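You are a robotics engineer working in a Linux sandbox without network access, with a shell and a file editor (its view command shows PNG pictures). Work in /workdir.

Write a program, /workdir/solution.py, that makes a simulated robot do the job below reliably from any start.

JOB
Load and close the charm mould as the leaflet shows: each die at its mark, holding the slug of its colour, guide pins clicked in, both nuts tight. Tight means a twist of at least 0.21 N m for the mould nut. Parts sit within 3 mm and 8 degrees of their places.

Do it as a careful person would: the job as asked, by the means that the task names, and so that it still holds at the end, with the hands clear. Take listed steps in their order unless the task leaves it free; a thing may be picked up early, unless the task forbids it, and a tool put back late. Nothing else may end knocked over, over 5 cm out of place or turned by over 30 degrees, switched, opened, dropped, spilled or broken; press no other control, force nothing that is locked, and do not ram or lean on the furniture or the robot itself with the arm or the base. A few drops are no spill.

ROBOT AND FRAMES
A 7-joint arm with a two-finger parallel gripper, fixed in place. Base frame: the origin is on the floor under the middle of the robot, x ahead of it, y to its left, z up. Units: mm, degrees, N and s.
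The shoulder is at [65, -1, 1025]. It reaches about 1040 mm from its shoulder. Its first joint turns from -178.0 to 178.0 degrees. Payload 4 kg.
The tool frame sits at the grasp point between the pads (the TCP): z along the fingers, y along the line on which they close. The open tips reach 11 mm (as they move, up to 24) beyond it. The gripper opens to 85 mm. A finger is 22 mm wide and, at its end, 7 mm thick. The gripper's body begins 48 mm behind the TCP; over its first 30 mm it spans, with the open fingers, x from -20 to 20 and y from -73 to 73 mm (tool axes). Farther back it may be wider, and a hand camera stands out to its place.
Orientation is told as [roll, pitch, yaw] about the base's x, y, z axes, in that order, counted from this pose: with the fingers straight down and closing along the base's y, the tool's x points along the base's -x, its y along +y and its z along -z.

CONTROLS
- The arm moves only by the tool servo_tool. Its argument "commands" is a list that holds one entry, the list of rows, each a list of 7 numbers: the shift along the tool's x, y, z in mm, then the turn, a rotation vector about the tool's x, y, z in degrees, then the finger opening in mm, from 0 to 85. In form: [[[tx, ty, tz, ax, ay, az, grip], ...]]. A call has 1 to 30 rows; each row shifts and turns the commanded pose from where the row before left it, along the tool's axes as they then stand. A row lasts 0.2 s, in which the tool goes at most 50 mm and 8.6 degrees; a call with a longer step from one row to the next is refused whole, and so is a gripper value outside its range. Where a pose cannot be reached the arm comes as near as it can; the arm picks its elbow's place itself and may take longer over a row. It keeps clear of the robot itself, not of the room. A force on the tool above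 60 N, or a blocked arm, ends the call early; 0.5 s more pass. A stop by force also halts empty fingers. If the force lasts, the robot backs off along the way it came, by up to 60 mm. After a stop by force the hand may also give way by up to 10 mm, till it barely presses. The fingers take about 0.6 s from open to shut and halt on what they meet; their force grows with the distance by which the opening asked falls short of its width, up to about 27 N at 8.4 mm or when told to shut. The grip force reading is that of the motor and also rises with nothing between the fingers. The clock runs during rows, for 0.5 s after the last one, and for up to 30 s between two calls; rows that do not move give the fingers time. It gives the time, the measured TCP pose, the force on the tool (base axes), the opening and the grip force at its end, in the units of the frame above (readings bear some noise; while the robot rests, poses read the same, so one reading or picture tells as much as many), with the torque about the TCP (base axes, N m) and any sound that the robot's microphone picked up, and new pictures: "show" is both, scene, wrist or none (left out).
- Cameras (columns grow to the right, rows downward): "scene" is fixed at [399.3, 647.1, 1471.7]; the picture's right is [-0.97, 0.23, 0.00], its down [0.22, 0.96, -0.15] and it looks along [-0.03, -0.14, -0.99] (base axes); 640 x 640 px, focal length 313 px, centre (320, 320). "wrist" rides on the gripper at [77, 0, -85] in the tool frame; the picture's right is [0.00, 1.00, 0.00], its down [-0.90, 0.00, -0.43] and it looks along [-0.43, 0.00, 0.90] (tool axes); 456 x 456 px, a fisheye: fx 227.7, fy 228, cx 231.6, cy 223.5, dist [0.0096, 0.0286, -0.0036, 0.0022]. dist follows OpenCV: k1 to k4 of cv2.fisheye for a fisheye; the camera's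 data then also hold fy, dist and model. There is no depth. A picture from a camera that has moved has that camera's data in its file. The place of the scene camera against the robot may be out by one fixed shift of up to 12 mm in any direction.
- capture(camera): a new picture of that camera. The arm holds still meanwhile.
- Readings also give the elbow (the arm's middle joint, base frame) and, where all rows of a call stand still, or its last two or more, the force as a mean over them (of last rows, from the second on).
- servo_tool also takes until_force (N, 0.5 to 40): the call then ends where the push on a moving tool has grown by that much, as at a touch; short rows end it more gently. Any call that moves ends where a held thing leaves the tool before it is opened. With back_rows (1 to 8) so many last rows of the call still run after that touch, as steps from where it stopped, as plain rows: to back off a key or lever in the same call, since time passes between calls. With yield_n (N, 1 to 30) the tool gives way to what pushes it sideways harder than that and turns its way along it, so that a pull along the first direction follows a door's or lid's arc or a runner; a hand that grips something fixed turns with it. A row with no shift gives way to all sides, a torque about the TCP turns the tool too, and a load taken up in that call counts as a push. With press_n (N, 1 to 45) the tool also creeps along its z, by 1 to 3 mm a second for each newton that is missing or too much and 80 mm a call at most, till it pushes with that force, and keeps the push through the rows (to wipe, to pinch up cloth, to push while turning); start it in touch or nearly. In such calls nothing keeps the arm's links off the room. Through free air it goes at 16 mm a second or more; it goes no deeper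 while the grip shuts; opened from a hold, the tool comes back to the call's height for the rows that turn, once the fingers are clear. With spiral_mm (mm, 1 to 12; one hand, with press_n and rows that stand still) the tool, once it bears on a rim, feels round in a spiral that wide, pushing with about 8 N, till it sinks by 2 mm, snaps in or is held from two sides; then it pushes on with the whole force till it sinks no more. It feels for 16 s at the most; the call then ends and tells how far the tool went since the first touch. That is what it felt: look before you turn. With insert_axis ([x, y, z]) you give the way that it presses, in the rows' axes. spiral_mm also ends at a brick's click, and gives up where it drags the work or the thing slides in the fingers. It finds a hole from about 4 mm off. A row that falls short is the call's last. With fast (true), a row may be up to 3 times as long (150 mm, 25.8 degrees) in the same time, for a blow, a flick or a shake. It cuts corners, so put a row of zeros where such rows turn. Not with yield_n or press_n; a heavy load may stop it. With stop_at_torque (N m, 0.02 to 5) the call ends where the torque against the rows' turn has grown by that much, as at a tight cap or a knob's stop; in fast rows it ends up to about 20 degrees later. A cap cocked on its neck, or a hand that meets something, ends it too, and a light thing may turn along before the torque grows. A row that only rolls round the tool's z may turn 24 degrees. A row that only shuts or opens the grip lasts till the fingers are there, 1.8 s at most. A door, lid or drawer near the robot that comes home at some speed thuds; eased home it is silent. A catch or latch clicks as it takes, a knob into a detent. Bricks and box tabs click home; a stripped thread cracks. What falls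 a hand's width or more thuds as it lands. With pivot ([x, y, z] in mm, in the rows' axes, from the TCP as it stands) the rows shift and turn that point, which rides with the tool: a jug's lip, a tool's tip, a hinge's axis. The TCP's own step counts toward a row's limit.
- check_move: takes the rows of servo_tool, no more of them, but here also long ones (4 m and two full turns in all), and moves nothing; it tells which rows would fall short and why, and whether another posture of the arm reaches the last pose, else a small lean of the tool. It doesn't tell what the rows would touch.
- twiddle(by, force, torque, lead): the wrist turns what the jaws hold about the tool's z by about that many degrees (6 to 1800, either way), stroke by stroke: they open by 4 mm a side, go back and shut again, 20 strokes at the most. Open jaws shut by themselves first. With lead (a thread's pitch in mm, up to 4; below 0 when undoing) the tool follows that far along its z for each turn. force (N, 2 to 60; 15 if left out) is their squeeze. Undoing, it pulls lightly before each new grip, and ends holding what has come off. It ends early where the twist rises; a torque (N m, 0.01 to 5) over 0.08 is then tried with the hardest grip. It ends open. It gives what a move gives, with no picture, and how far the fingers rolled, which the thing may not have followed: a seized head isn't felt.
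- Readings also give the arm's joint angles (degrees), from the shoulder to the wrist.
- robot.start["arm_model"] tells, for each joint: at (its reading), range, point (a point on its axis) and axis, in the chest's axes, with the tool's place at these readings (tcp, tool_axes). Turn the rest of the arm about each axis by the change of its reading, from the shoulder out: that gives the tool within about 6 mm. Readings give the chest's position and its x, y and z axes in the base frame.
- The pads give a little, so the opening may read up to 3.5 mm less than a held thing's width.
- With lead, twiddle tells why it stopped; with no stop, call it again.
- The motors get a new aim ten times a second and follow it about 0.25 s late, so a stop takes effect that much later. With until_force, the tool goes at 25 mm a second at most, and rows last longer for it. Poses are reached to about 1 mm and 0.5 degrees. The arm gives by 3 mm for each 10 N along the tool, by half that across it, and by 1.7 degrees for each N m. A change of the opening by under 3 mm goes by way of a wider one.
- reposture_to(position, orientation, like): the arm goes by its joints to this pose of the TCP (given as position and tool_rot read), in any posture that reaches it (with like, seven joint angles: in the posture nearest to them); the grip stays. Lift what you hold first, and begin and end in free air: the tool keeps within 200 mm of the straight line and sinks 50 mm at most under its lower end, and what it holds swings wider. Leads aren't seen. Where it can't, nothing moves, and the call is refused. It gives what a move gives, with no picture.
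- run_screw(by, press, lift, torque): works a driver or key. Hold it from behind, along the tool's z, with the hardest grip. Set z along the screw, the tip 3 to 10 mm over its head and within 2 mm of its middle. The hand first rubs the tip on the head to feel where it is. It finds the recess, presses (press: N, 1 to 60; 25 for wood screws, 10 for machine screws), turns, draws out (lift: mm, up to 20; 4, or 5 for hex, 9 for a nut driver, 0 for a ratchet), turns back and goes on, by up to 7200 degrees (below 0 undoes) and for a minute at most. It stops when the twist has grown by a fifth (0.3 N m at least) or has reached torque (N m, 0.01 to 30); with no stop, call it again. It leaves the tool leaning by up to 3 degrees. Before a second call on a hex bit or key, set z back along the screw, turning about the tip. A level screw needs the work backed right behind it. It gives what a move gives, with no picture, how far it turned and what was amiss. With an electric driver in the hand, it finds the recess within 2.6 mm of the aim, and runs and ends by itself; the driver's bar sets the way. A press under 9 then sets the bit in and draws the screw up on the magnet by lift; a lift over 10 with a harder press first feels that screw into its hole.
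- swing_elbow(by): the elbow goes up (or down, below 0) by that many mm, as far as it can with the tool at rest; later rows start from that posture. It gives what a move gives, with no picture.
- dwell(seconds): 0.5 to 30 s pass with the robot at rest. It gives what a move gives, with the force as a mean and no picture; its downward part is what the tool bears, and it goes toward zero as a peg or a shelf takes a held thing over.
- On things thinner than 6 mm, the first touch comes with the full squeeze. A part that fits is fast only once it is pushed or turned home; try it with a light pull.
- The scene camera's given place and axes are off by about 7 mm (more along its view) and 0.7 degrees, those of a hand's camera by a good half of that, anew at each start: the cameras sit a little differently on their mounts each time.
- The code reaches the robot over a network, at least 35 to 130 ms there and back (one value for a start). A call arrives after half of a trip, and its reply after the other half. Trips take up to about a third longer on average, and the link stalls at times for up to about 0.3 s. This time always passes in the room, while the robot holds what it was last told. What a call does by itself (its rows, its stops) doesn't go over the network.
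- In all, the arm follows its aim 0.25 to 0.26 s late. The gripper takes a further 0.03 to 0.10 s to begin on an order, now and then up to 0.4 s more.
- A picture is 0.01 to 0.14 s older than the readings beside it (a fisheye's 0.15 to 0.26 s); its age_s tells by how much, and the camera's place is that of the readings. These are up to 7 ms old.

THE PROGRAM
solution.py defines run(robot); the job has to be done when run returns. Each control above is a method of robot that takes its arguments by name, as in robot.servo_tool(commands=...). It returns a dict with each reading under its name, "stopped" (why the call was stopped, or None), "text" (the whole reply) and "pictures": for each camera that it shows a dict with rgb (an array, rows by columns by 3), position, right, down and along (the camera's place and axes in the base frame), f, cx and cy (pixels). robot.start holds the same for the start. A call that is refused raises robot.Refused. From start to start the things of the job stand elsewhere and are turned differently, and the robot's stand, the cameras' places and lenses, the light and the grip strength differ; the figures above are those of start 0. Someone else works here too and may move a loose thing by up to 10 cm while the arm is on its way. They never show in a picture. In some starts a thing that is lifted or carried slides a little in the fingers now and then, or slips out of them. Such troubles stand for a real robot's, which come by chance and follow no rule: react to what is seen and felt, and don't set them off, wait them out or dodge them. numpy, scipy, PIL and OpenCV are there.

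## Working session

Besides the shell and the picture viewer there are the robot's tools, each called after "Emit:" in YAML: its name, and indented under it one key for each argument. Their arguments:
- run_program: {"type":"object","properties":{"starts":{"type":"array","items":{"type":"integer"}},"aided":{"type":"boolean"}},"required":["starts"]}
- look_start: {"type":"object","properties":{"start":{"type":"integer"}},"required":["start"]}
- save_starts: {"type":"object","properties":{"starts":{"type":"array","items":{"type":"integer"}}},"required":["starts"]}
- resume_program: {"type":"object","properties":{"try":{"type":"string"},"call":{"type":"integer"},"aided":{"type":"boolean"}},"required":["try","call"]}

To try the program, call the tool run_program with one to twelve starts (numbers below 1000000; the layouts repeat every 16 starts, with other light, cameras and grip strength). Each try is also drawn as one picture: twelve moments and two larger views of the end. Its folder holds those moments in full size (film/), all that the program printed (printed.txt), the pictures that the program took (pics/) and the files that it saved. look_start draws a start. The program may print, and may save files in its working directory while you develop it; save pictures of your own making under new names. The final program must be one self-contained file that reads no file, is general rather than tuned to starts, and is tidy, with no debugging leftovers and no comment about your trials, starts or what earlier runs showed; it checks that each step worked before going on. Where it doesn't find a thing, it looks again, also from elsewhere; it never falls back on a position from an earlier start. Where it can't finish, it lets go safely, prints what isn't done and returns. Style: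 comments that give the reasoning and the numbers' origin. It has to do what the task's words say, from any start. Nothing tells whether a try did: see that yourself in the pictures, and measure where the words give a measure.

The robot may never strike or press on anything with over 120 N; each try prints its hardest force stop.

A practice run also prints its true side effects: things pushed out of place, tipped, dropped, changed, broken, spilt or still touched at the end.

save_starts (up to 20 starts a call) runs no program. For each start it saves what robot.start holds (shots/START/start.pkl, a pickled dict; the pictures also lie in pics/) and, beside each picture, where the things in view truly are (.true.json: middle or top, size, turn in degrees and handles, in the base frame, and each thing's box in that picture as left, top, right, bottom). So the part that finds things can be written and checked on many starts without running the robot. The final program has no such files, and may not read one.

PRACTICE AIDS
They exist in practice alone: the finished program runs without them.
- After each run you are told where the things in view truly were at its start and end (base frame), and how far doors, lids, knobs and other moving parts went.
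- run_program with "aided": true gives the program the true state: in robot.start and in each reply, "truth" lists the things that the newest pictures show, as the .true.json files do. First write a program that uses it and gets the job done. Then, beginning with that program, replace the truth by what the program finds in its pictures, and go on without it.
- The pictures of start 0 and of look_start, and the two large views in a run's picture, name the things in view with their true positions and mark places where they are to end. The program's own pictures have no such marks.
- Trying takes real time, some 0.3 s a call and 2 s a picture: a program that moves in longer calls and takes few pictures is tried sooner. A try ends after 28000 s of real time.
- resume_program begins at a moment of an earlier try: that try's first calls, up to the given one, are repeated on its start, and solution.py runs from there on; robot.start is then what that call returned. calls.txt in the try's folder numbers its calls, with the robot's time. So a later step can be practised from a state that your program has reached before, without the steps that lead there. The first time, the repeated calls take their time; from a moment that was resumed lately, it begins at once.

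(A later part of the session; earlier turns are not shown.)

View /workdir/pics/a.png

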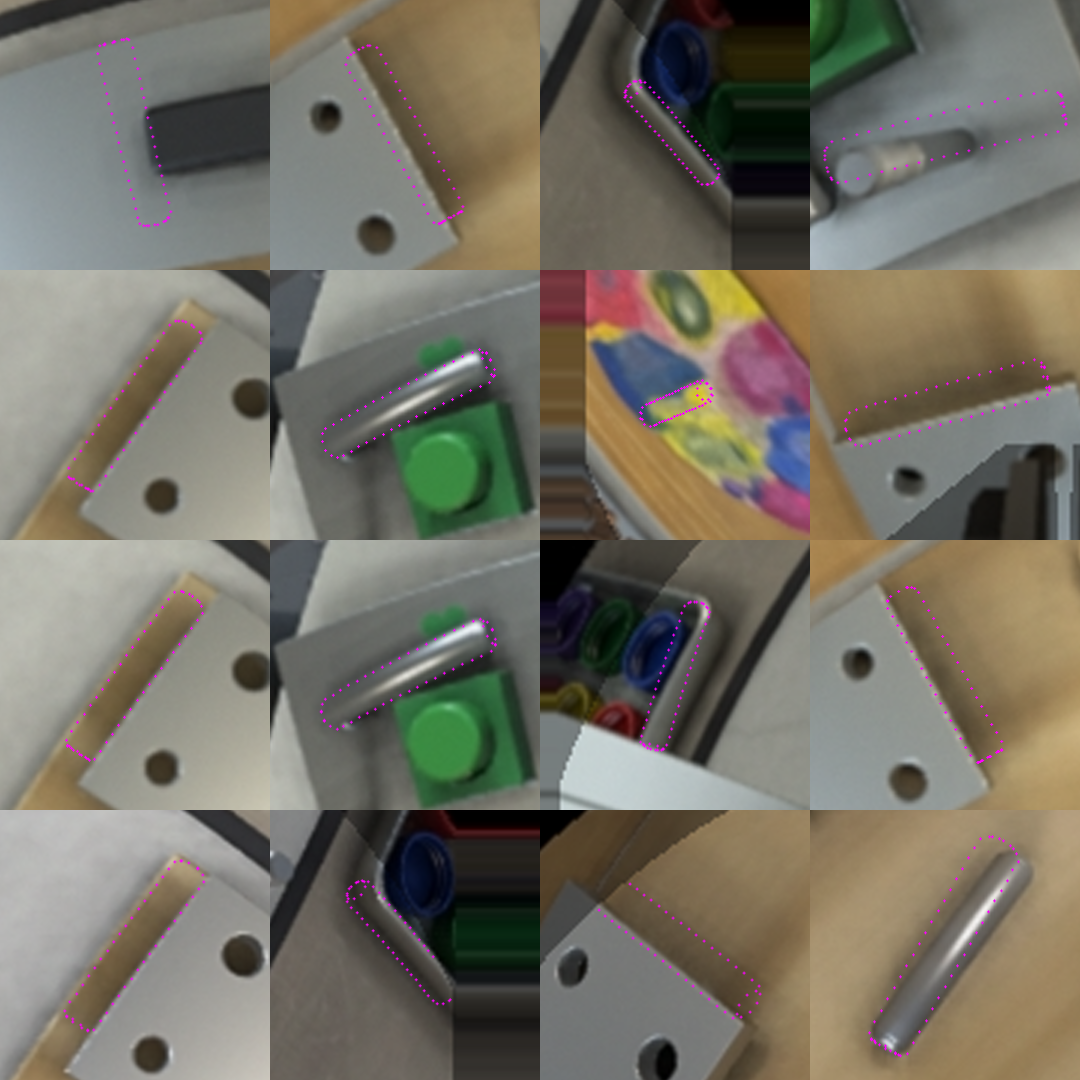

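```bash
cd /workdir/dev; ls; wc -l src/*.py; cat src/a_basics.py src/b_arm.py
```

```text
all.py
build.sh
c1.py
c2.py
c3.py
c4.py
cam.py
d1.py
d2.py
d3.py
d4.py
d5.py
dg.py
e1.py
ed.py
f1.py
f2.py
f3.py
f4.py
f5.py
f6.py
f7.py
f8.py
f9.py
fake.py
g1.py
g10.py
g2.py
g3.py
g4.py
g5.py
g6.py
g7.py
g8.py
g9.py
h1.py
h2.py
h3.py
h4.py
h5.py
h6.py
h7.py
hook.py
hook1.py
hook2.py
hook3.py
l1.py
lib.py
lm.py
mont.py
o1.txt
o2.txt
p1.py
p2.py
p3.py
pads.pkl
pairs.pkl
src
src_v1
src_v2
src_v3
v1.py
v2.py
v3.py
v4.py
v5.py
v6.py
w1.py
w2.py
w3.py
w4.py
w5.py
w6.py
w7.py
w8.py
x1.py
x2.py
x3.py
x4.py
x5.py
x6.py
x7.py
x8.py
xlib.py
  100 src/a_basics.py
  142 src/b_arm.py
  132 src/c_shapes.py
  201 src/d_vision.py
  258 src/e_search.py
  220 src/f_plan.py
  232 src/g_bench.py
  417 src/h_job.py
 1702 total
"""Loads and closes the charm mould.

The wrist camera is calibrated on the scene itself, every part is found by its colour and measured by
fitting its outline in several pictures, each grip is planned against a height map of what stands
around, and each placing is checked by touch and by a picture. Units: mm, degrees, N, N m.
"""
import collections
import contextlib
import functools
import itertools

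import cv2
import numpy as np
from scipy import ndimage
from scipy.optimize import least_squares
from scipy.spatial.transform import Rotation

X, Y, UP = np.eye(3)
FINGERS_DOWN = np.diag([-1.0, 1.0, -1.0])


class Setback(Exception):
    """A step went wrong in a way that a fresh look and another try may cure."""


def turn(axis, degrees):
    """Rotation matrices about an axis; degrees may be an array."""
    vectors = np.multiply.outer(np.asarray(degrees, float), np.asarray(axis, float))
    return Rotation.from_rotvec(vectors.reshape(-1, 3), degrees=True).as_matrix().reshape(*vectors.shape, 3)


def rotvec(matrix):
    return Rotation.from_matrix(matrix).as_rotvec(degrees=True)


def norm(v):
    return np.linalg.norm(v, axis=-1)


def unit(v):
    return v / (norm(v)[..., None] + 1e-12)


def dot(a, b):
    return np.sum(a * b, axis=-1)


def wrap(degrees):
    return (degrees + 180.0) % 360.0 - 180.0


def angle(a, b):
    return np.degrees(np.arccos(np.clip(dot(unit(a), unit(b)), -1.0, 1.0)))


def angle_about(axis, a, b):
    return np.degrees(np.arctan2(dot(np.cross(a, b), axis), dot(a, b)))


def heading(v):
    return np.degrees(np.arctan2(v[..., 1], v[..., 0]))


def swing(a, b):
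    """The smallest turn that takes direction a to direction b."""
    return turn(unit(np.cross(a, b)), angle(a, b))


def ramp(value, zero, one):
    return np.clip((value - zero) / (one - zero), 0.0, 1.0)


def hand_axes(yaw, lean=0.0):
    """Fingers down, leaning about their closing line; a positive lean lifts the camera."""
    return turn(UP, yaw) @ turn(Y, lean) @ FINGERS_DOWN


class Pose:
    """A place and three axes (the columns of R). Called on points, it carries them out of its frame."""

    def __init__(self, p, R=np.eye(3)):
        self.p, self.R = np.array(p, float), np.array(R, float)

    def __call__(self, points):
        return np.asarray(points, float) @ self.R.T + self.p

    def __matmul__(self, other):
        return Pose(self(other.p), self.R @ other.R)

    def __add__(self, shift):
        return Pose(self.p + shift, self.R)

    @property
    def inverse(self):
        return Pose(-self.p @ self.R, self.R.T)

    def turned(self, rotation, about):
        return Pose(about + rotation @ (self.p - about), rotation @ self.R)


# ---------------------------------------------------------------------------------------------- arm

def tool_pose(reply):
    return Pose(reply["position"], Rotation.from_euler("xyz", reply["tool_rot"], degrees=True).as_matrix() @ FINGERS_DOWN)


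class Arm:
    """Absolute moves on top of servo_tool's relative rows."""

    def __init__(self, robot):
        self.robot = robot
        self.reply = robot.start
        self.opening, self.heard = 85.0, ""
        self.aim = self.pose
        model = robot.start["arm_model"]
        joints = np.array(model["point"], float)
        self.shoulder = np.array([*joints[0, :2], joints[1, 2]]) + robot.start["chest position"]
        self.upper = norm(joints[3] - joints[1])
        self.fore = norm(joints[5] - joints[3])
        self.hand = norm(np.array(model["tcp"]) - joints[5])

    @property
    def pose(self):
        return tool_pose(self.reply)

    @property
    def width(self):
        return self.reply["grip_width"]

    def bearing(self, p):
        return heading(p - self.shoulder)

    def posture(self, p, R):
        """Joint angles for tool poses with the elbow straight up, and the reach left over."""
        tool = R[..., 2]
        wrist = p - self.hand * tool - self.shoulder
        span = np.clip(norm(wrist), abs(self.upper - self.fore) + 1e-3, self.upper + self.fore - 1e-3)
        at_shoulder = np.arccos((self.upper ** 2 + span ** 2 - self.fore ** 2) / (2 * self.upper * span))
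        at_elbow = np.arccos((span ** 2 - self.upper ** 2 - self.fore ** 2) / (2 * self.upper * self.fore))
        lift = np.radians(angle(wrist, UP)) - at_shoulder
        out = unit(wrist * [1, 1, 0])
        fore = np.sin(lift + at_elbow)[..., None] * out + np.cos(lift + at_elbow)[..., None] * UP
        hinge = unit(np.cross(fore, tool))
        joints = [heading(wrist), np.degrees(lift), 0 * lift, np.degrees(at_elbow),
                  angle_about(-fore, np.cross(UP, out), hinge), angle(fore, tool),
                  angle_about(-tool, hinge, -R[..., 1])]
        return np.stack(joints, -1), self.upper + self.fore - norm(wrist)

    def strain(self, p, R):
        """0 for an easy pose, growing toward the joints' limits, infinite beyond them."""
        joints, spare = self.posture(p, R)
        q = np.abs(joints)
        near = np.stack([ramp(spare, 45, 8), ramp(q[..., 3], 125, 140), ramp(q[..., 4], 50, 100),
                         ramp(q[..., 5], 30, 12), ramp(q[..., 5], 100, 113), ramp(q[..., 6], 100, 155)])
        return np.where(near.max(0) < 1, (near ** 2).sum(0), np.inf)

    def unwound_yaw(self, pose):
        """The hand's yaw, counted so that it never jumps across the last joint's gap."""
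        yaw = heading(swing(pose.R[:, 2], -UP) @ pose.R[:, 1]) - 90
        middle = self.bearing(pose.p) - 180
        return middle + wrap(yaw - middle)

    def path(self, start, end, step=48.0, degrees=8.2):
        """Poses along the straight line, spaced within a row's limits of 50 mm and 8.6 degrees."""
        yaw0, yaw1 = self.unwound_yaw(start), self.unwound_yaw(end)
        tilt0, tilt1 = (rotvec(swing(-UP, pose.R[:, 2])) for pose in (start, end))
        for count in itertools.count(max(int(np.ceil(norm(end.p - start.p) / step)), int(abs(yaw1 - yaw0) / 2 / degrees), 1)):
            share = np.linspace(0, 1, count + 1)
            axes = Rotation.from_rotvec(tilt0 + share[:, None] * (tilt1 - tilt0), degrees=True).as_matrix() \
                @ hand_axes(yaw0 + share * (yaw1 - yaw0))
            if norm(rotvec(axes[1:] @ axes[:-1].transpose(0, 2, 1))).max() <= degrees:
                return [Pose(start.p + s * (end.p - start.p), R) for s, R in zip(share[1:], axes[1:])]

    def follow(self, poses, still=0, opening=None, **options):
        """Goes through the poses and then rests for some rows, in which the fingers go to the opening."""
        poses = [self.aim, *poses]
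        steps = [a.inverse @ b for a, b in zip(poses, poses[1:])]
        rows = [[*step.p, *rotvec(step.R), self.opening] for step in steps]
        if opening is not None:
            self.opening = float(np.clip(opening, 0, 85))
        rows += [[0] * 6 + [self.opening]] * still
        show = options.pop("show", "none")
        for k in range(0, len(rows), 30):
            self.reply = self.robot.servo_tool(commands=[[[float(v) for v in row] for row in rows[k:k + 30]]],
                                               show=show if k + 30 >= len(rows) else "none", **options)
            self.heard += self.reply.get("heard", "")
            if self.reply["stopped"] or any("out of reach" in key for key in self.reply):
                self.aim = self.pose
                if "row's line" in str(self.reply["stopped"]):
                    # Touches are made on straight moves, and leave the commanded pose on that line.
                    way = unit(poses[-1].p - poses[0].p)
                    self.aim = poses[0] + way * dot(self.pose.p - poses[0].p, way)
                return False
        # Sticking joints cost up to 3 mm and a load 0.3 mm a newton; a larger miss means that the count is off.
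        lost = norm(self.pose.p - poses[-1].p) > 5 + 0.3 * norm(self.reply["contact_force"])
        self.aim = self.pose if lost else poses[-1]
        return True

    def move(self, pose, step=48.0, **options):
        return self.follow(self.path(self.aim, pose, step), **options)

    def shift(self, by, step=48.0, **options):
        return self.move(self.aim + by, step, **options)

    def grip(self, opening):
        self.follow([], still=1, opening=opening)

    def settle(self, goal):
        """Goes to the pose. The joints stick and slip by about 0.7 mm, so only a larger miss is worth mending."""
        went = self.move(goal, step=20, still=1)
        off = goal.p - self.pose.p
        return went and (norm(off[:2]) < 0.8 or self.shift(0.7 * off, still=1))

    def press(self, newtons, down, poses=(), **options):
        """Pushes along the direction with a steady force, at rest or through the poses. A hard push takes longer to build."""
        self.follow(poses, still=max(newtons // 2, 3), press_n=newtons, insert_axis=(down @ self.aim.R).tolist(), **options)
        self.aim = self.pose

    def feel_for_hole(self):
        """Circles on a rim, and tells whether the held thing sank. If not, the commanded pose has strayed."""
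        self.press(6, -UP, spiral_mm=4)
        sank = bool(self.reply["stopped"])
        if not sank:
            self.repose(self.reply["joint angles"])
        return sank

    def twist(self, point):
        """The torque that resists a clockwise turn about the upright through the point."""
        return self.reply["ft_torque"][2] + np.cross(self.pose.p - point, self.reply["contact_force"])[2] / 1000

    def repose(self, joints):
        """Takes the posture nearest to these joint angles, with the tool staying where it is."""
        with contextlib.suppress(self.robot.Refused):
            self.reply = self.robot.reposture_to(position=self.reply["position"], orientation=self.reply["tool_rot"], like=list(joints))
            self.aim = self.pose

    def square_elbow(self):
        """Turning the hand lets the elbow creep sideways, toward the post on the robot's stand."""
        if not -40 < self.reply["joint angles"][2] < 22:
            self.repose(self.posture(self.pose.p, self.pose.R)[0].tolist())
```

```bash
cd /workdir/dev; cat src/c_shapes.py src/d_vision.py
```

```text
# ------------------------------------------------------------------------------------------- shapes

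class Solid:
    """A box, or an upright cylinder if it is given two sizes (diameter, height)."""

    def __init__(self, size, at=(0, 0, 0), colour=None, outlined=True, bevel=0.0):
        self.round = len(size) == 2
        self.half = np.array([size[0], size[-2], size[-1]]) / 2
        self.at, self.colour, self.outlined = np.array(at, float), colour, outlined
        rim = ring(2, 0, count=24)[:-1, :2] if self.round else square(2, 2, 0)[:-1, :2]
        corners = np.array([[x, y, z] for z in (-1, 1) for x, y in rim])
        self.corners = self.at + np.vstack([corners * (self.half - bevel * cut) for cut in (X + Y, UP)])

    def distance(self, points):
        """Negative inside."""
        q = np.abs(points - self.at)
        if self.round:
            return np.maximum(np.hypot(q[..., 0], q[..., 1]) - self.half[0], q[..., 2] - self.half[2])
        return (q - self.half).max(-1)

    def skin(self, step):
        ticks = [np.linspace(-h, h, int(np.ceil(2 * h / step)) + 1) for h in self.half]
        points = np.stack(np.meshgrid(*ticks), -1).reshape(-1, 3) + self.at
        depth = -self.distance(points)
        return points[(depth > -0.3) & (depth < 0.7 * step)]


def ring(diameter, z, x=0.0, y=0.0, count=16):
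    a = np.linspace(0, 2 * np.pi, count + 1)
    return np.c_[x + diameter / 2 * np.cos(a), y + diameter / 2 * np.sin(a), z + 0 * a]


def square(length, width, z, x=0.0):
    return np.array([[x + i * length / 2, j * width / 2, z] for i, j in ((1, 1), (-1, 1), (-1, -1), (1, -1), (1, 1))])


def along(line, step):
    """Evenly spaced points on a polyline, and its direction at each."""
    pieces = np.diff(line, axis=0)
    run = np.r_[0, np.cumsum(norm(pieces))]
    count = max(int(run[-1] / step), 8)
    at = (np.arange(count) + 0.5) * run[-1] / count
    k = np.searchsorted(run, at) - 1
    return line[k] + unit(pieces[k]) * (at - run[k])[:, None], unit(pieces[k])


class Kind:
    """A sort of thing: its solids, the rims drawn on its faces, and how it is gripped.

    width is what the jaws close on, top the upper end of that piece, and bite how far the fingertips
    may reach down it without meeting what the thing stands on or is set into. seat is its height over
    the base's top face when it is home, and depth how far it sinks from the first touch to there.
    """

    def __init__(self, name, solids, rims=(), width=0.0, top=0.0, bite=0.0, seat=0.0, depth=0.0, step=3.0, sure=0.65):
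        self.name, self.solids, self.rims, self.step = name, solids, rims, step
        self.width, self.top, self.bite, self.seat, self.depth, self.sure = width, top, bite, seat, depth, sure
        self.round = solids[0].round
        self.corners = np.vstack([solid.corners for solid in solids])
        self.radius = norm(self.corners).max()
        self.skin = np.vstack([solid.skin(1.0 if self.radius < 50 else 1.4) for solid in solids])


# Sizes measured on the kit with the calibrated wrist camera and the jaws. The base's frame lies in its
# top face with the marks toward -y; the plate's in the middle of its slab.
POCKETS = (-72.0, -24.0, 24.0, 72.0)
MARK_Y = -32.5
PIN_HOLES = ((-108.0, 20.0), (108.0, -20.0))
STUDS = ((-112.0, -17.0), (112.0, 17.0))
SOCKETS = ((145.0, 70.0), (145.0, 15.0))
BASE_HEIGHT, STUD_TOP = 25.4, 58.0
COLOURS = ("red", "yellow", "blue", "green")

BASE = Kind("base", [Solid((260, 96, BASE_HEIGHT), (0, 0, -BASE_HEIGHT / 2), outlined=False)]
            + [Solid((8, STUD_TOP), (x, y, STUD_TOP / 2)) for x, y in STUDS],
            [square(260, 96, 0)] + [square(33.4, 33.4, 0, x) for x in POCKETS]
            + [ring(10.5, 0, x, y) for x, y in PIN_HOLES], step=5.0)
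BOARD = Kind("board", [Solid((370, 200, 9), colour="wood")]
             + [Solid((19, 14), (x, y, 11.5), outlined=False) for x, y in SOCKETS], step=8.0)
LEAFLET = Kind("leaflet", [Solid((420, 4, 270))], step=12.0)
DIE = Kind("die", [Solid((31.6, 31.6, 23), colour="own", bevel=0.4)], [ring(22.6, 11.5)], width=32, top=11.5, bite=10.5,
           seat=1.6, depth=10.0)
SLUG = Kind("slug", [Solid((20.5, 15), colour="own", bevel=1.4)], width=20.6, top=7.5, bite=8.5, seat=15.6, depth=5.0, step=2.0)
PIN = Kind("pin", [Solid((10, 56), bevel=1.2)], [ring(7.6, 28), ring(7.6, -28)], width=10, top=28, bite=20, seat=18.6, depth=10.0,
           sure=0.5)
PLATE = Kind("plate", [Solid((256, 68, 8), outlined=False), Solid((68, 18, 22), (0, 0, 15), colour="dark")],
             [square(256, 68, 4)] + [ring(11.4, 4, x, y) for x, y in PIN_HOLES]
             + [ring(9.5, 4, x, y) for x, y in STUDS], width=18, top=26, bite=19, seat=27.1, depth=35.0,
             step=5.0, sure=0.55)
COLLAR = Kind("collar", [Solid((19, 10), colour="dark", bevel=0.8)], width=19.6, top=5, bite=8.5, seat=36.1, depth=27.0, step=2.0)
NUT = Kind("nut", [Solid((27.4, 11), colour="brass", bevel=1.8)], [ring(7.6, 5.5), ring(7.6, -5.5)], width=27.4, top=5.5,
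           bite=9.5, seat=54.1, depth=9.5, step=2.5)


class Thing:
    def __init__(self, kind, pose, colour=None):
        self.kind, self.pose, self.colour = kind, pose, colour
        self.score = 0.0
        self.seat = None   # its pose in the base's frame, once it is home

    def copy(self):
        return Thing(self.kind, self.pose, self.colour)

    def __str__(self):
        return f"{self.colour} {self.kind.name}" if self.colour else self.kind.name

    def distance(self, points):
        local = self.pose.inverse(points)
        return np.min([solid.distance(local) for solid in self.kind.solids], axis=0)


def fingertip(opening):
    """How far the tips reach past the TCP: they swing on 57 mm links, 11 mm when open and 24 at most."""
    return np.sqrt(57.15 ** 2 - (opening / 2 - 5.8) ** 2) - 33.0


def hand_pieces(opening):
    """The hand as convex pieces in the tool frame. Each runs between two rectangles (x0, x1, y0, y1, z)."""
    inner, tip = opening / 2, fingertip(opening)
    pieces = [[(-20, 20, -inner - 31, inner + 31, -48), (-38, 38, -inner - 31, inner + 31, -80)],
              [(-58, 44, -44, 44, -85), (-58, 44, -44, 44, -145)],      # coupling and cable box
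              [(-42, 42, -42, 42, -145), (-42, 42, -42, 42, -310)],     # wrist
              [(40, 88, -48, 48, -130), (40, 88, -48, 48, -170)],       # the arm's own camera housing
              [(60, 100, -22, 22, -80), (60, 104, -22, 22, -120)]]      # the wrist camera
    for side in (-1, 1):
        knuckle = (-14, 14, side * inner, side * (inner + 31), tip - 47)
        pieces += [[(-11, 11, side * inner, side * (inner + 7), tip), knuckle],
                   [knuckle, (-20, 20, 0, side * (inner + 31), -48)]]
    return [np.array([[[[x, y, z] for y in (y0, y1)] for x in (x0, x1)] for x0, x1, y0, y1, z in piece], float)
            for piece in pieces]


# ------------------------------------------------------------------------------------------- vision

def colour_maps(rgb):
    """How surely each pixel has each of the kit's colours, from 0 to 1.

    The limits lie between the kit's hues and saturations: wood stays under 0.5 in saturation and brass
    over 0.6; steel and table are nearly colourless and serve for the white balance.
    """
    _, sat, val = cv2.split(cv2.cvtColor(rgb, cv2.COLOR_RGB2HSV))
    neutral = (sat < 0.2) & (val > 0.45) & (val < 0.97)
    if neutral.sum() > 2000:
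        cast = rgb[neutral].mean(0)
        rgb = rgb * (cast.mean() / cast) ** 0.7
    hue, sat, val = cv2.split(cv2.cvtColor(cv2.GaussianBlur(rgb, (0, 0), 0.6), cv2.COLOR_RGB2HSV))

    def tint(middle, reach, pale, full):
        return ramp(np.abs(wrap(hue - middle)), reach + 5, reach) * ramp(sat, pale, full) * ramp(val, 0.08, 0.16)

    # Glare pales the yellow parts, but leaves their hue apart from wood's.
    maps = {"red": tint(0, 14, 0.3, 0.45), "blue": tint(221, 14, 0.26, 0.4), "green": tint(128, 26, 0.2, 0.34),
            "yellow": np.maximum(tint(53, 11, 0.44, 0.58), tint(57, 9, 0.22, 0.34)), "brass": tint(39, 9, 0.47, 0.6),
            "wood": tint(37, 10, 0.17, 0.27), "dark": ramp(val, 0.52, 0.2) * ramp(sat * val, 0.16, 0.1)}
    # A steel pin has no colour of its own; it stands out from the median of its surroundings by being thin.
    root = (np.sqrt(np.clip(rgb, 0, 1)) * 255).astype(np.uint8)
    maps["thin"] = ramp(cv2.GaussianBlur(norm(root - cv2.medianBlur(root, 31).astype(np.float32)), (0, 0), 1.5), 6, 30)
    return {name: (values * 255).astype(np.uint8) for name, values in maps.items()}


class View:
    """One picture of the wrist camera (an OpenCV fisheye)."""

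    def __init__(self, reply, mount):
        picture = reply["pictures"]["wrist"]
        self.rgb = picture["rgb"].astype(np.float32) / 255
        self.focal = np.array([picture["f"], picture["fy"]])
        self.centre = np.array([picture["cx"], picture["cy"]])
        self.bend = np.r_[picture["dist"][::-1], 1.0]
        # The TCP reading and the picture's own axes are the steady readings; the mount links them to the lens.
        self.rider = Pose(reply["position"], np.array([picture[key] for key in ("right", "down", "along")]).T)
        self.tool = tool_pose(reply)
        self.camera = self.rider @ mount
        self.maps = colour_maps(self.rgb)
        self.maps["clear"] = self._clear(reply["grip_width"])

    def _clear(self, opening):
        """Set where a pixel is inside the lens's circle and not on the hand."""
        clear = np.zeros(self.rgb.shape[:2], np.uint8)
        cv2.circle(clear, self.centre.astype(int).tolist(), int(1.08 * self.focal[0]), 1, -1)
        pieces = hand_pieces(opening)
        for piece in [pieces[0], *pieces[-4:]]:
            uv = self.project(self.tool(piece.reshape(-1, 3)))
            cv2.fillConvexPoly(clear, cv2.convexHull(uv.round().astype(np.int32)), 0)
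        return cv2.erode(clear, np.ones((5, 5)), borderValue=0) * np.uint8(255)

    def project(self, points):
        q = self.camera.inverse(points)
        across = np.hypot(q[..., 0], q[..., 1]) + 1e-9
        off_axis = np.arctan2(across, q[..., 2])
        return q[..., :2] * (off_axis * np.polyval(self.bend, off_axis ** 2) / across)[..., None] * self.focal + self.centre

    def rays(self, uv):
        """Unit directions in the camera's axes."""
        flat = (uv - self.centre) / self.focal
        off_axis = bent = norm(flat)
        for _ in range(8):
            off_axis = bent / np.polyval(self.bend, off_axis ** 2)
        return np.concatenate([unit(flat) * np.sin(off_axis)[..., None], np.cos(off_axis)[..., None]], -1)

    def sample(self, name, uv):
        """The named map (or "rgb") at the pixels; uv has the shape (..., n, 2)."""
        image = self.rgb if name == "rgb" else self.maps[name]
        grid = uv.astype(np.float32).reshape(-1, uv.shape[-2], 2)
        values = (cv2.remap(image, grid, None, cv2.INTER_CUBIC) if name == "rgb"
                  else cv2.remap(image, grid, None, cv2.INTER_LINEAR) / np.float32(255))
        return values.reshape(uv.shape[:-1] + image.shape[2:])


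def calibrate(views, mount):
    """Gives the views the mount at which matched features' rays meet; returns it and the points where they do.

    The camera's given place is several millimetres off, more than the parts' play.
    """
    sift = cv2.SIFT_create(contrastThreshold=0.015, enable_precise_upscale=True)
    features = []
    for view in views:
        grey = (cv2.cvtColor(view.rgb, cv2.COLOR_RGB2GRAY) * 255).astype(np.uint8)
        mask = cv2.erode(view.maps["clear"], np.ones((13, 13)))
        spots, codes = sift.detectAndCompute(grey, mask)
        if len(spots) > 10:
            features.append((view.rider, view.rays(np.array([spot.pt for spot in spots])), codes))
    matches = [[(rider.p, rider.R, rays[k]) for (rider, rays, _), k in ((a, best.queryIdx), (b, best.trainIdx))]
               for a, b in itertools.combinations(features, 2) if norm(a[0].p - b[0].p) > 25
               for best, second in cv2.BFMatcher().knnMatch(a[2], b[2], k=2) if best.distance < 0.75 * second.distance]
    if len(matches) < 150:
        raise Setback("too little texture to calibrate the camera")
    place, axes, rays = (np.array([[side[k] for side in match] for match in matches]) for k in range(3))

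    def geometry(x):
        eyes = place + axes @ (mount.p + x[:3])
        sights = np.einsum("nkij,nkj->nki", axes, rays @ (turn(x[3:], 1) @ mount.R).T)
        return eyes[:, 0], eyes[:, 1] - eyes[:, 0], sights[:, 0], sights[:, 1]

    def misses(x):
        _, baseline, first, second = geometry(x)
        a, b = np.cross(baseline, first), np.cross(baseline, second)
        return views[0].focal[0] * dot(a, second) / np.sqrt(dot(a, a) + dot(b, b))

    x = np.zeros(6)
    for pixels in (2.0, 0.3):
        x = least_squares(misses, x, loss="cauchy", f_scale=pixels).x
    eye, baseline, first, second = geometry(x)
    across = np.cross(first, second)
    depth = dot(np.cross(baseline, second), across) / dot(across, across)
    good = (np.abs(misses(x)) < 0.6) & (norm(across) > 0.06) & (depth > 80)
    found = Pose(mount.p + x[:3], turn(x[3:], 1) @ mount.R)
    for view in views:
        view.camera = view.rider @ found
    return found, (eye + first * depth[:, None])[good]


def model_edges(thing, view, others):
    """Points on the thing's outline and rims that the view can see, their directions, and the colour inside."""
    eye = thing.pose.inverse(view.camera.p)
    lines = [(rim, None) for rim in thing.kind.rims]
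    for solid in thing.kind.solids:
        if solid.outlined:
            sights = unit(solid.corners - eye)
            flat = sights @ swing(UP, sights.mean(0))
            order = cv2.convexHull((flat[:, :2] / flat[:, 2:]).astype(np.float32), returnPoints=False)[:, 0]
            lines.append((solid.corners[np.r_[order, order[0]]], thing.colour if solid.colour == "own" else solid.colour))
    samples = [along(line, thing.kind.step) for line, _ in lines]
    points = thing.pose(np.vstack([p for p, _ in samples]))
    directions = np.vstack([d for _, d in samples]) @ thing.pose.R.T
    colours = np.concatenate([[colour or ""] * len(p) for (p, _), (_, colour) in zip(samples, lines)])
    lookout = points[:, None] + unit(view.camera.p - points)[:, None] * np.r_[2:20:3, 20:130:7][:, None]
    seen = (view.sample("clear", view.project(points)) > 0.99) & (thing.distance(lookout).min(1) > -0.5)
    for other in others:
        if other is not thing and norm(other.pose.p - thing.pose.p) < other.kind.radius + thing.kind.radius + 100:
            seen &= other.distance(lookout).min(1) > (-0.5 if other.kind.radius > 50 else 0.3)
    return points[seen], directions[seen], colours[seen]


def picture_edges(view, points, directions, colours, reach):
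    """Looks up to reach pixels across each model edge for the picture's edge.

    Returns the normal of the plane through the lens and the edge found, and how distinct that is (0 to 1).
    """
    uv = view.project(points)
    run = unit(view.project(points + directions) - uv)
    out = run[:, ::-1] * [1, -1]
    offsets = np.arange(-reach - 2, reach + 2.1, 0.5)
    across = uv[:, None] + offsets[:, None] * out[:, None]
    profile = np.mean([view.sample("rgb", across + k * run[:, None]) for k in (-1, 0, 1)], axis=0)
    slope = norm(ndimage.gaussian_filter1d(np.sqrt(np.abs(profile)), 1.3, axis=1, order=1))
    weight = np.ones_like(slope)
    for colour in set(colours) - {""}:
        own = view.sample(colour, across[colours == colour])
        weight[colours == colour, 4:-4] = np.clip(own[:, :-8] - own[:, 8:], 0, 1) * 0.9 + 0.1
    weight *= view.sample("clear", across) > 0.5
    peak = (slope >= np.roll(slope, 1, 1)) & (slope > np.roll(slope, -1, 1)) & (np.abs(offsets) <= reach)
    # Grain makes slopes of about 0.004 a sample, the kit's edges 0.015 and more.
    merit = peak * weight * np.sqrt(slope) * np.exp(-(offsets / reach) ** 2)
    k, rows = merit.argmax(1).clip(1, len(offsets) - 2), np.arange(len(uv))
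    before, at, after = slope[rows, k - 1], slope[rows, k], slope[rows, k + 1]
    shift = offsets[k] + 0.25 * (after - before) / (2 * at - before - after + 1e-9)
    sights = view.rays(uv + np.clip(shift, -reach, reach)[:, None] * out) @ view.camera.R.T
    distinct = (merit[rows, k] > 0) * ramp(at, 0.004, 0.012) * ramp(weight[rows, k], -0.4, 0.55)
    return unit(np.cross(sights, directions)), distinct


def fit(thing, views, others=(), shift=(20, 20, 20), tilt=(30, 30, 30), reaches=(5, 3, 2), frame=np.eye(3)):
    """Moves the thing till its edges lie on those in the views; its score is the share of them that then do.

    shift and tilt say how far it may be from its present pose, along and about the frame's axes.
    """
    start = thing.pose
    stiffness = np.r_[1 / np.array(shift), 1 / np.radians(tilt)]
    thing.score = 0.0
    for reach in reaches:
        found = []
        for view in views:
            points, directions, colours = model_edges(thing, view, others)
            if len(points) >= 6:
                normals, distinct = picture_edges(view, points, directions, colours, reach)
                normals *= (view.focal[0] / norm(points - view.camera.p))[:, None]
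                found.append((thing.pose.inverse(points), normals, normals @ view.camera.p, distinct))
        if not found:
            break
        local, normals, offsets, distinct = map(np.concatenate, zip(*found))
        for _ in range(5):
            points = thing.pose(local)
            miss = dot(normals, points) - offsets
            weight = np.sqrt(distinct) / (1 + (miss / (0.45 * reach)) ** 2)
            rows = np.c_[normals @ frame, np.cross(points - thing.pose.p, normals) @ frame] * weight[:, None]
            moved = np.r_[(thing.pose.p - start.p) @ frame, np.radians(rotvec(thing.pose.R @ start.R.T)) @ frame]
            step = np.linalg.solve(rows.T @ rows + np.diag(stiffness ** 2), -rows.T @ (miss * weight) - stiffness ** 2 * moved)
            thing.pose = Pose(thing.pose.p + frame @ step[:3], turn(frame @ step[3:], np.degrees(1)) @ thing.pose.R)
        thing.score = np.sum(distinct * np.exp(-(miss / 1.0) ** 2)) / (len(miss) + 2)
    return thing.score
```

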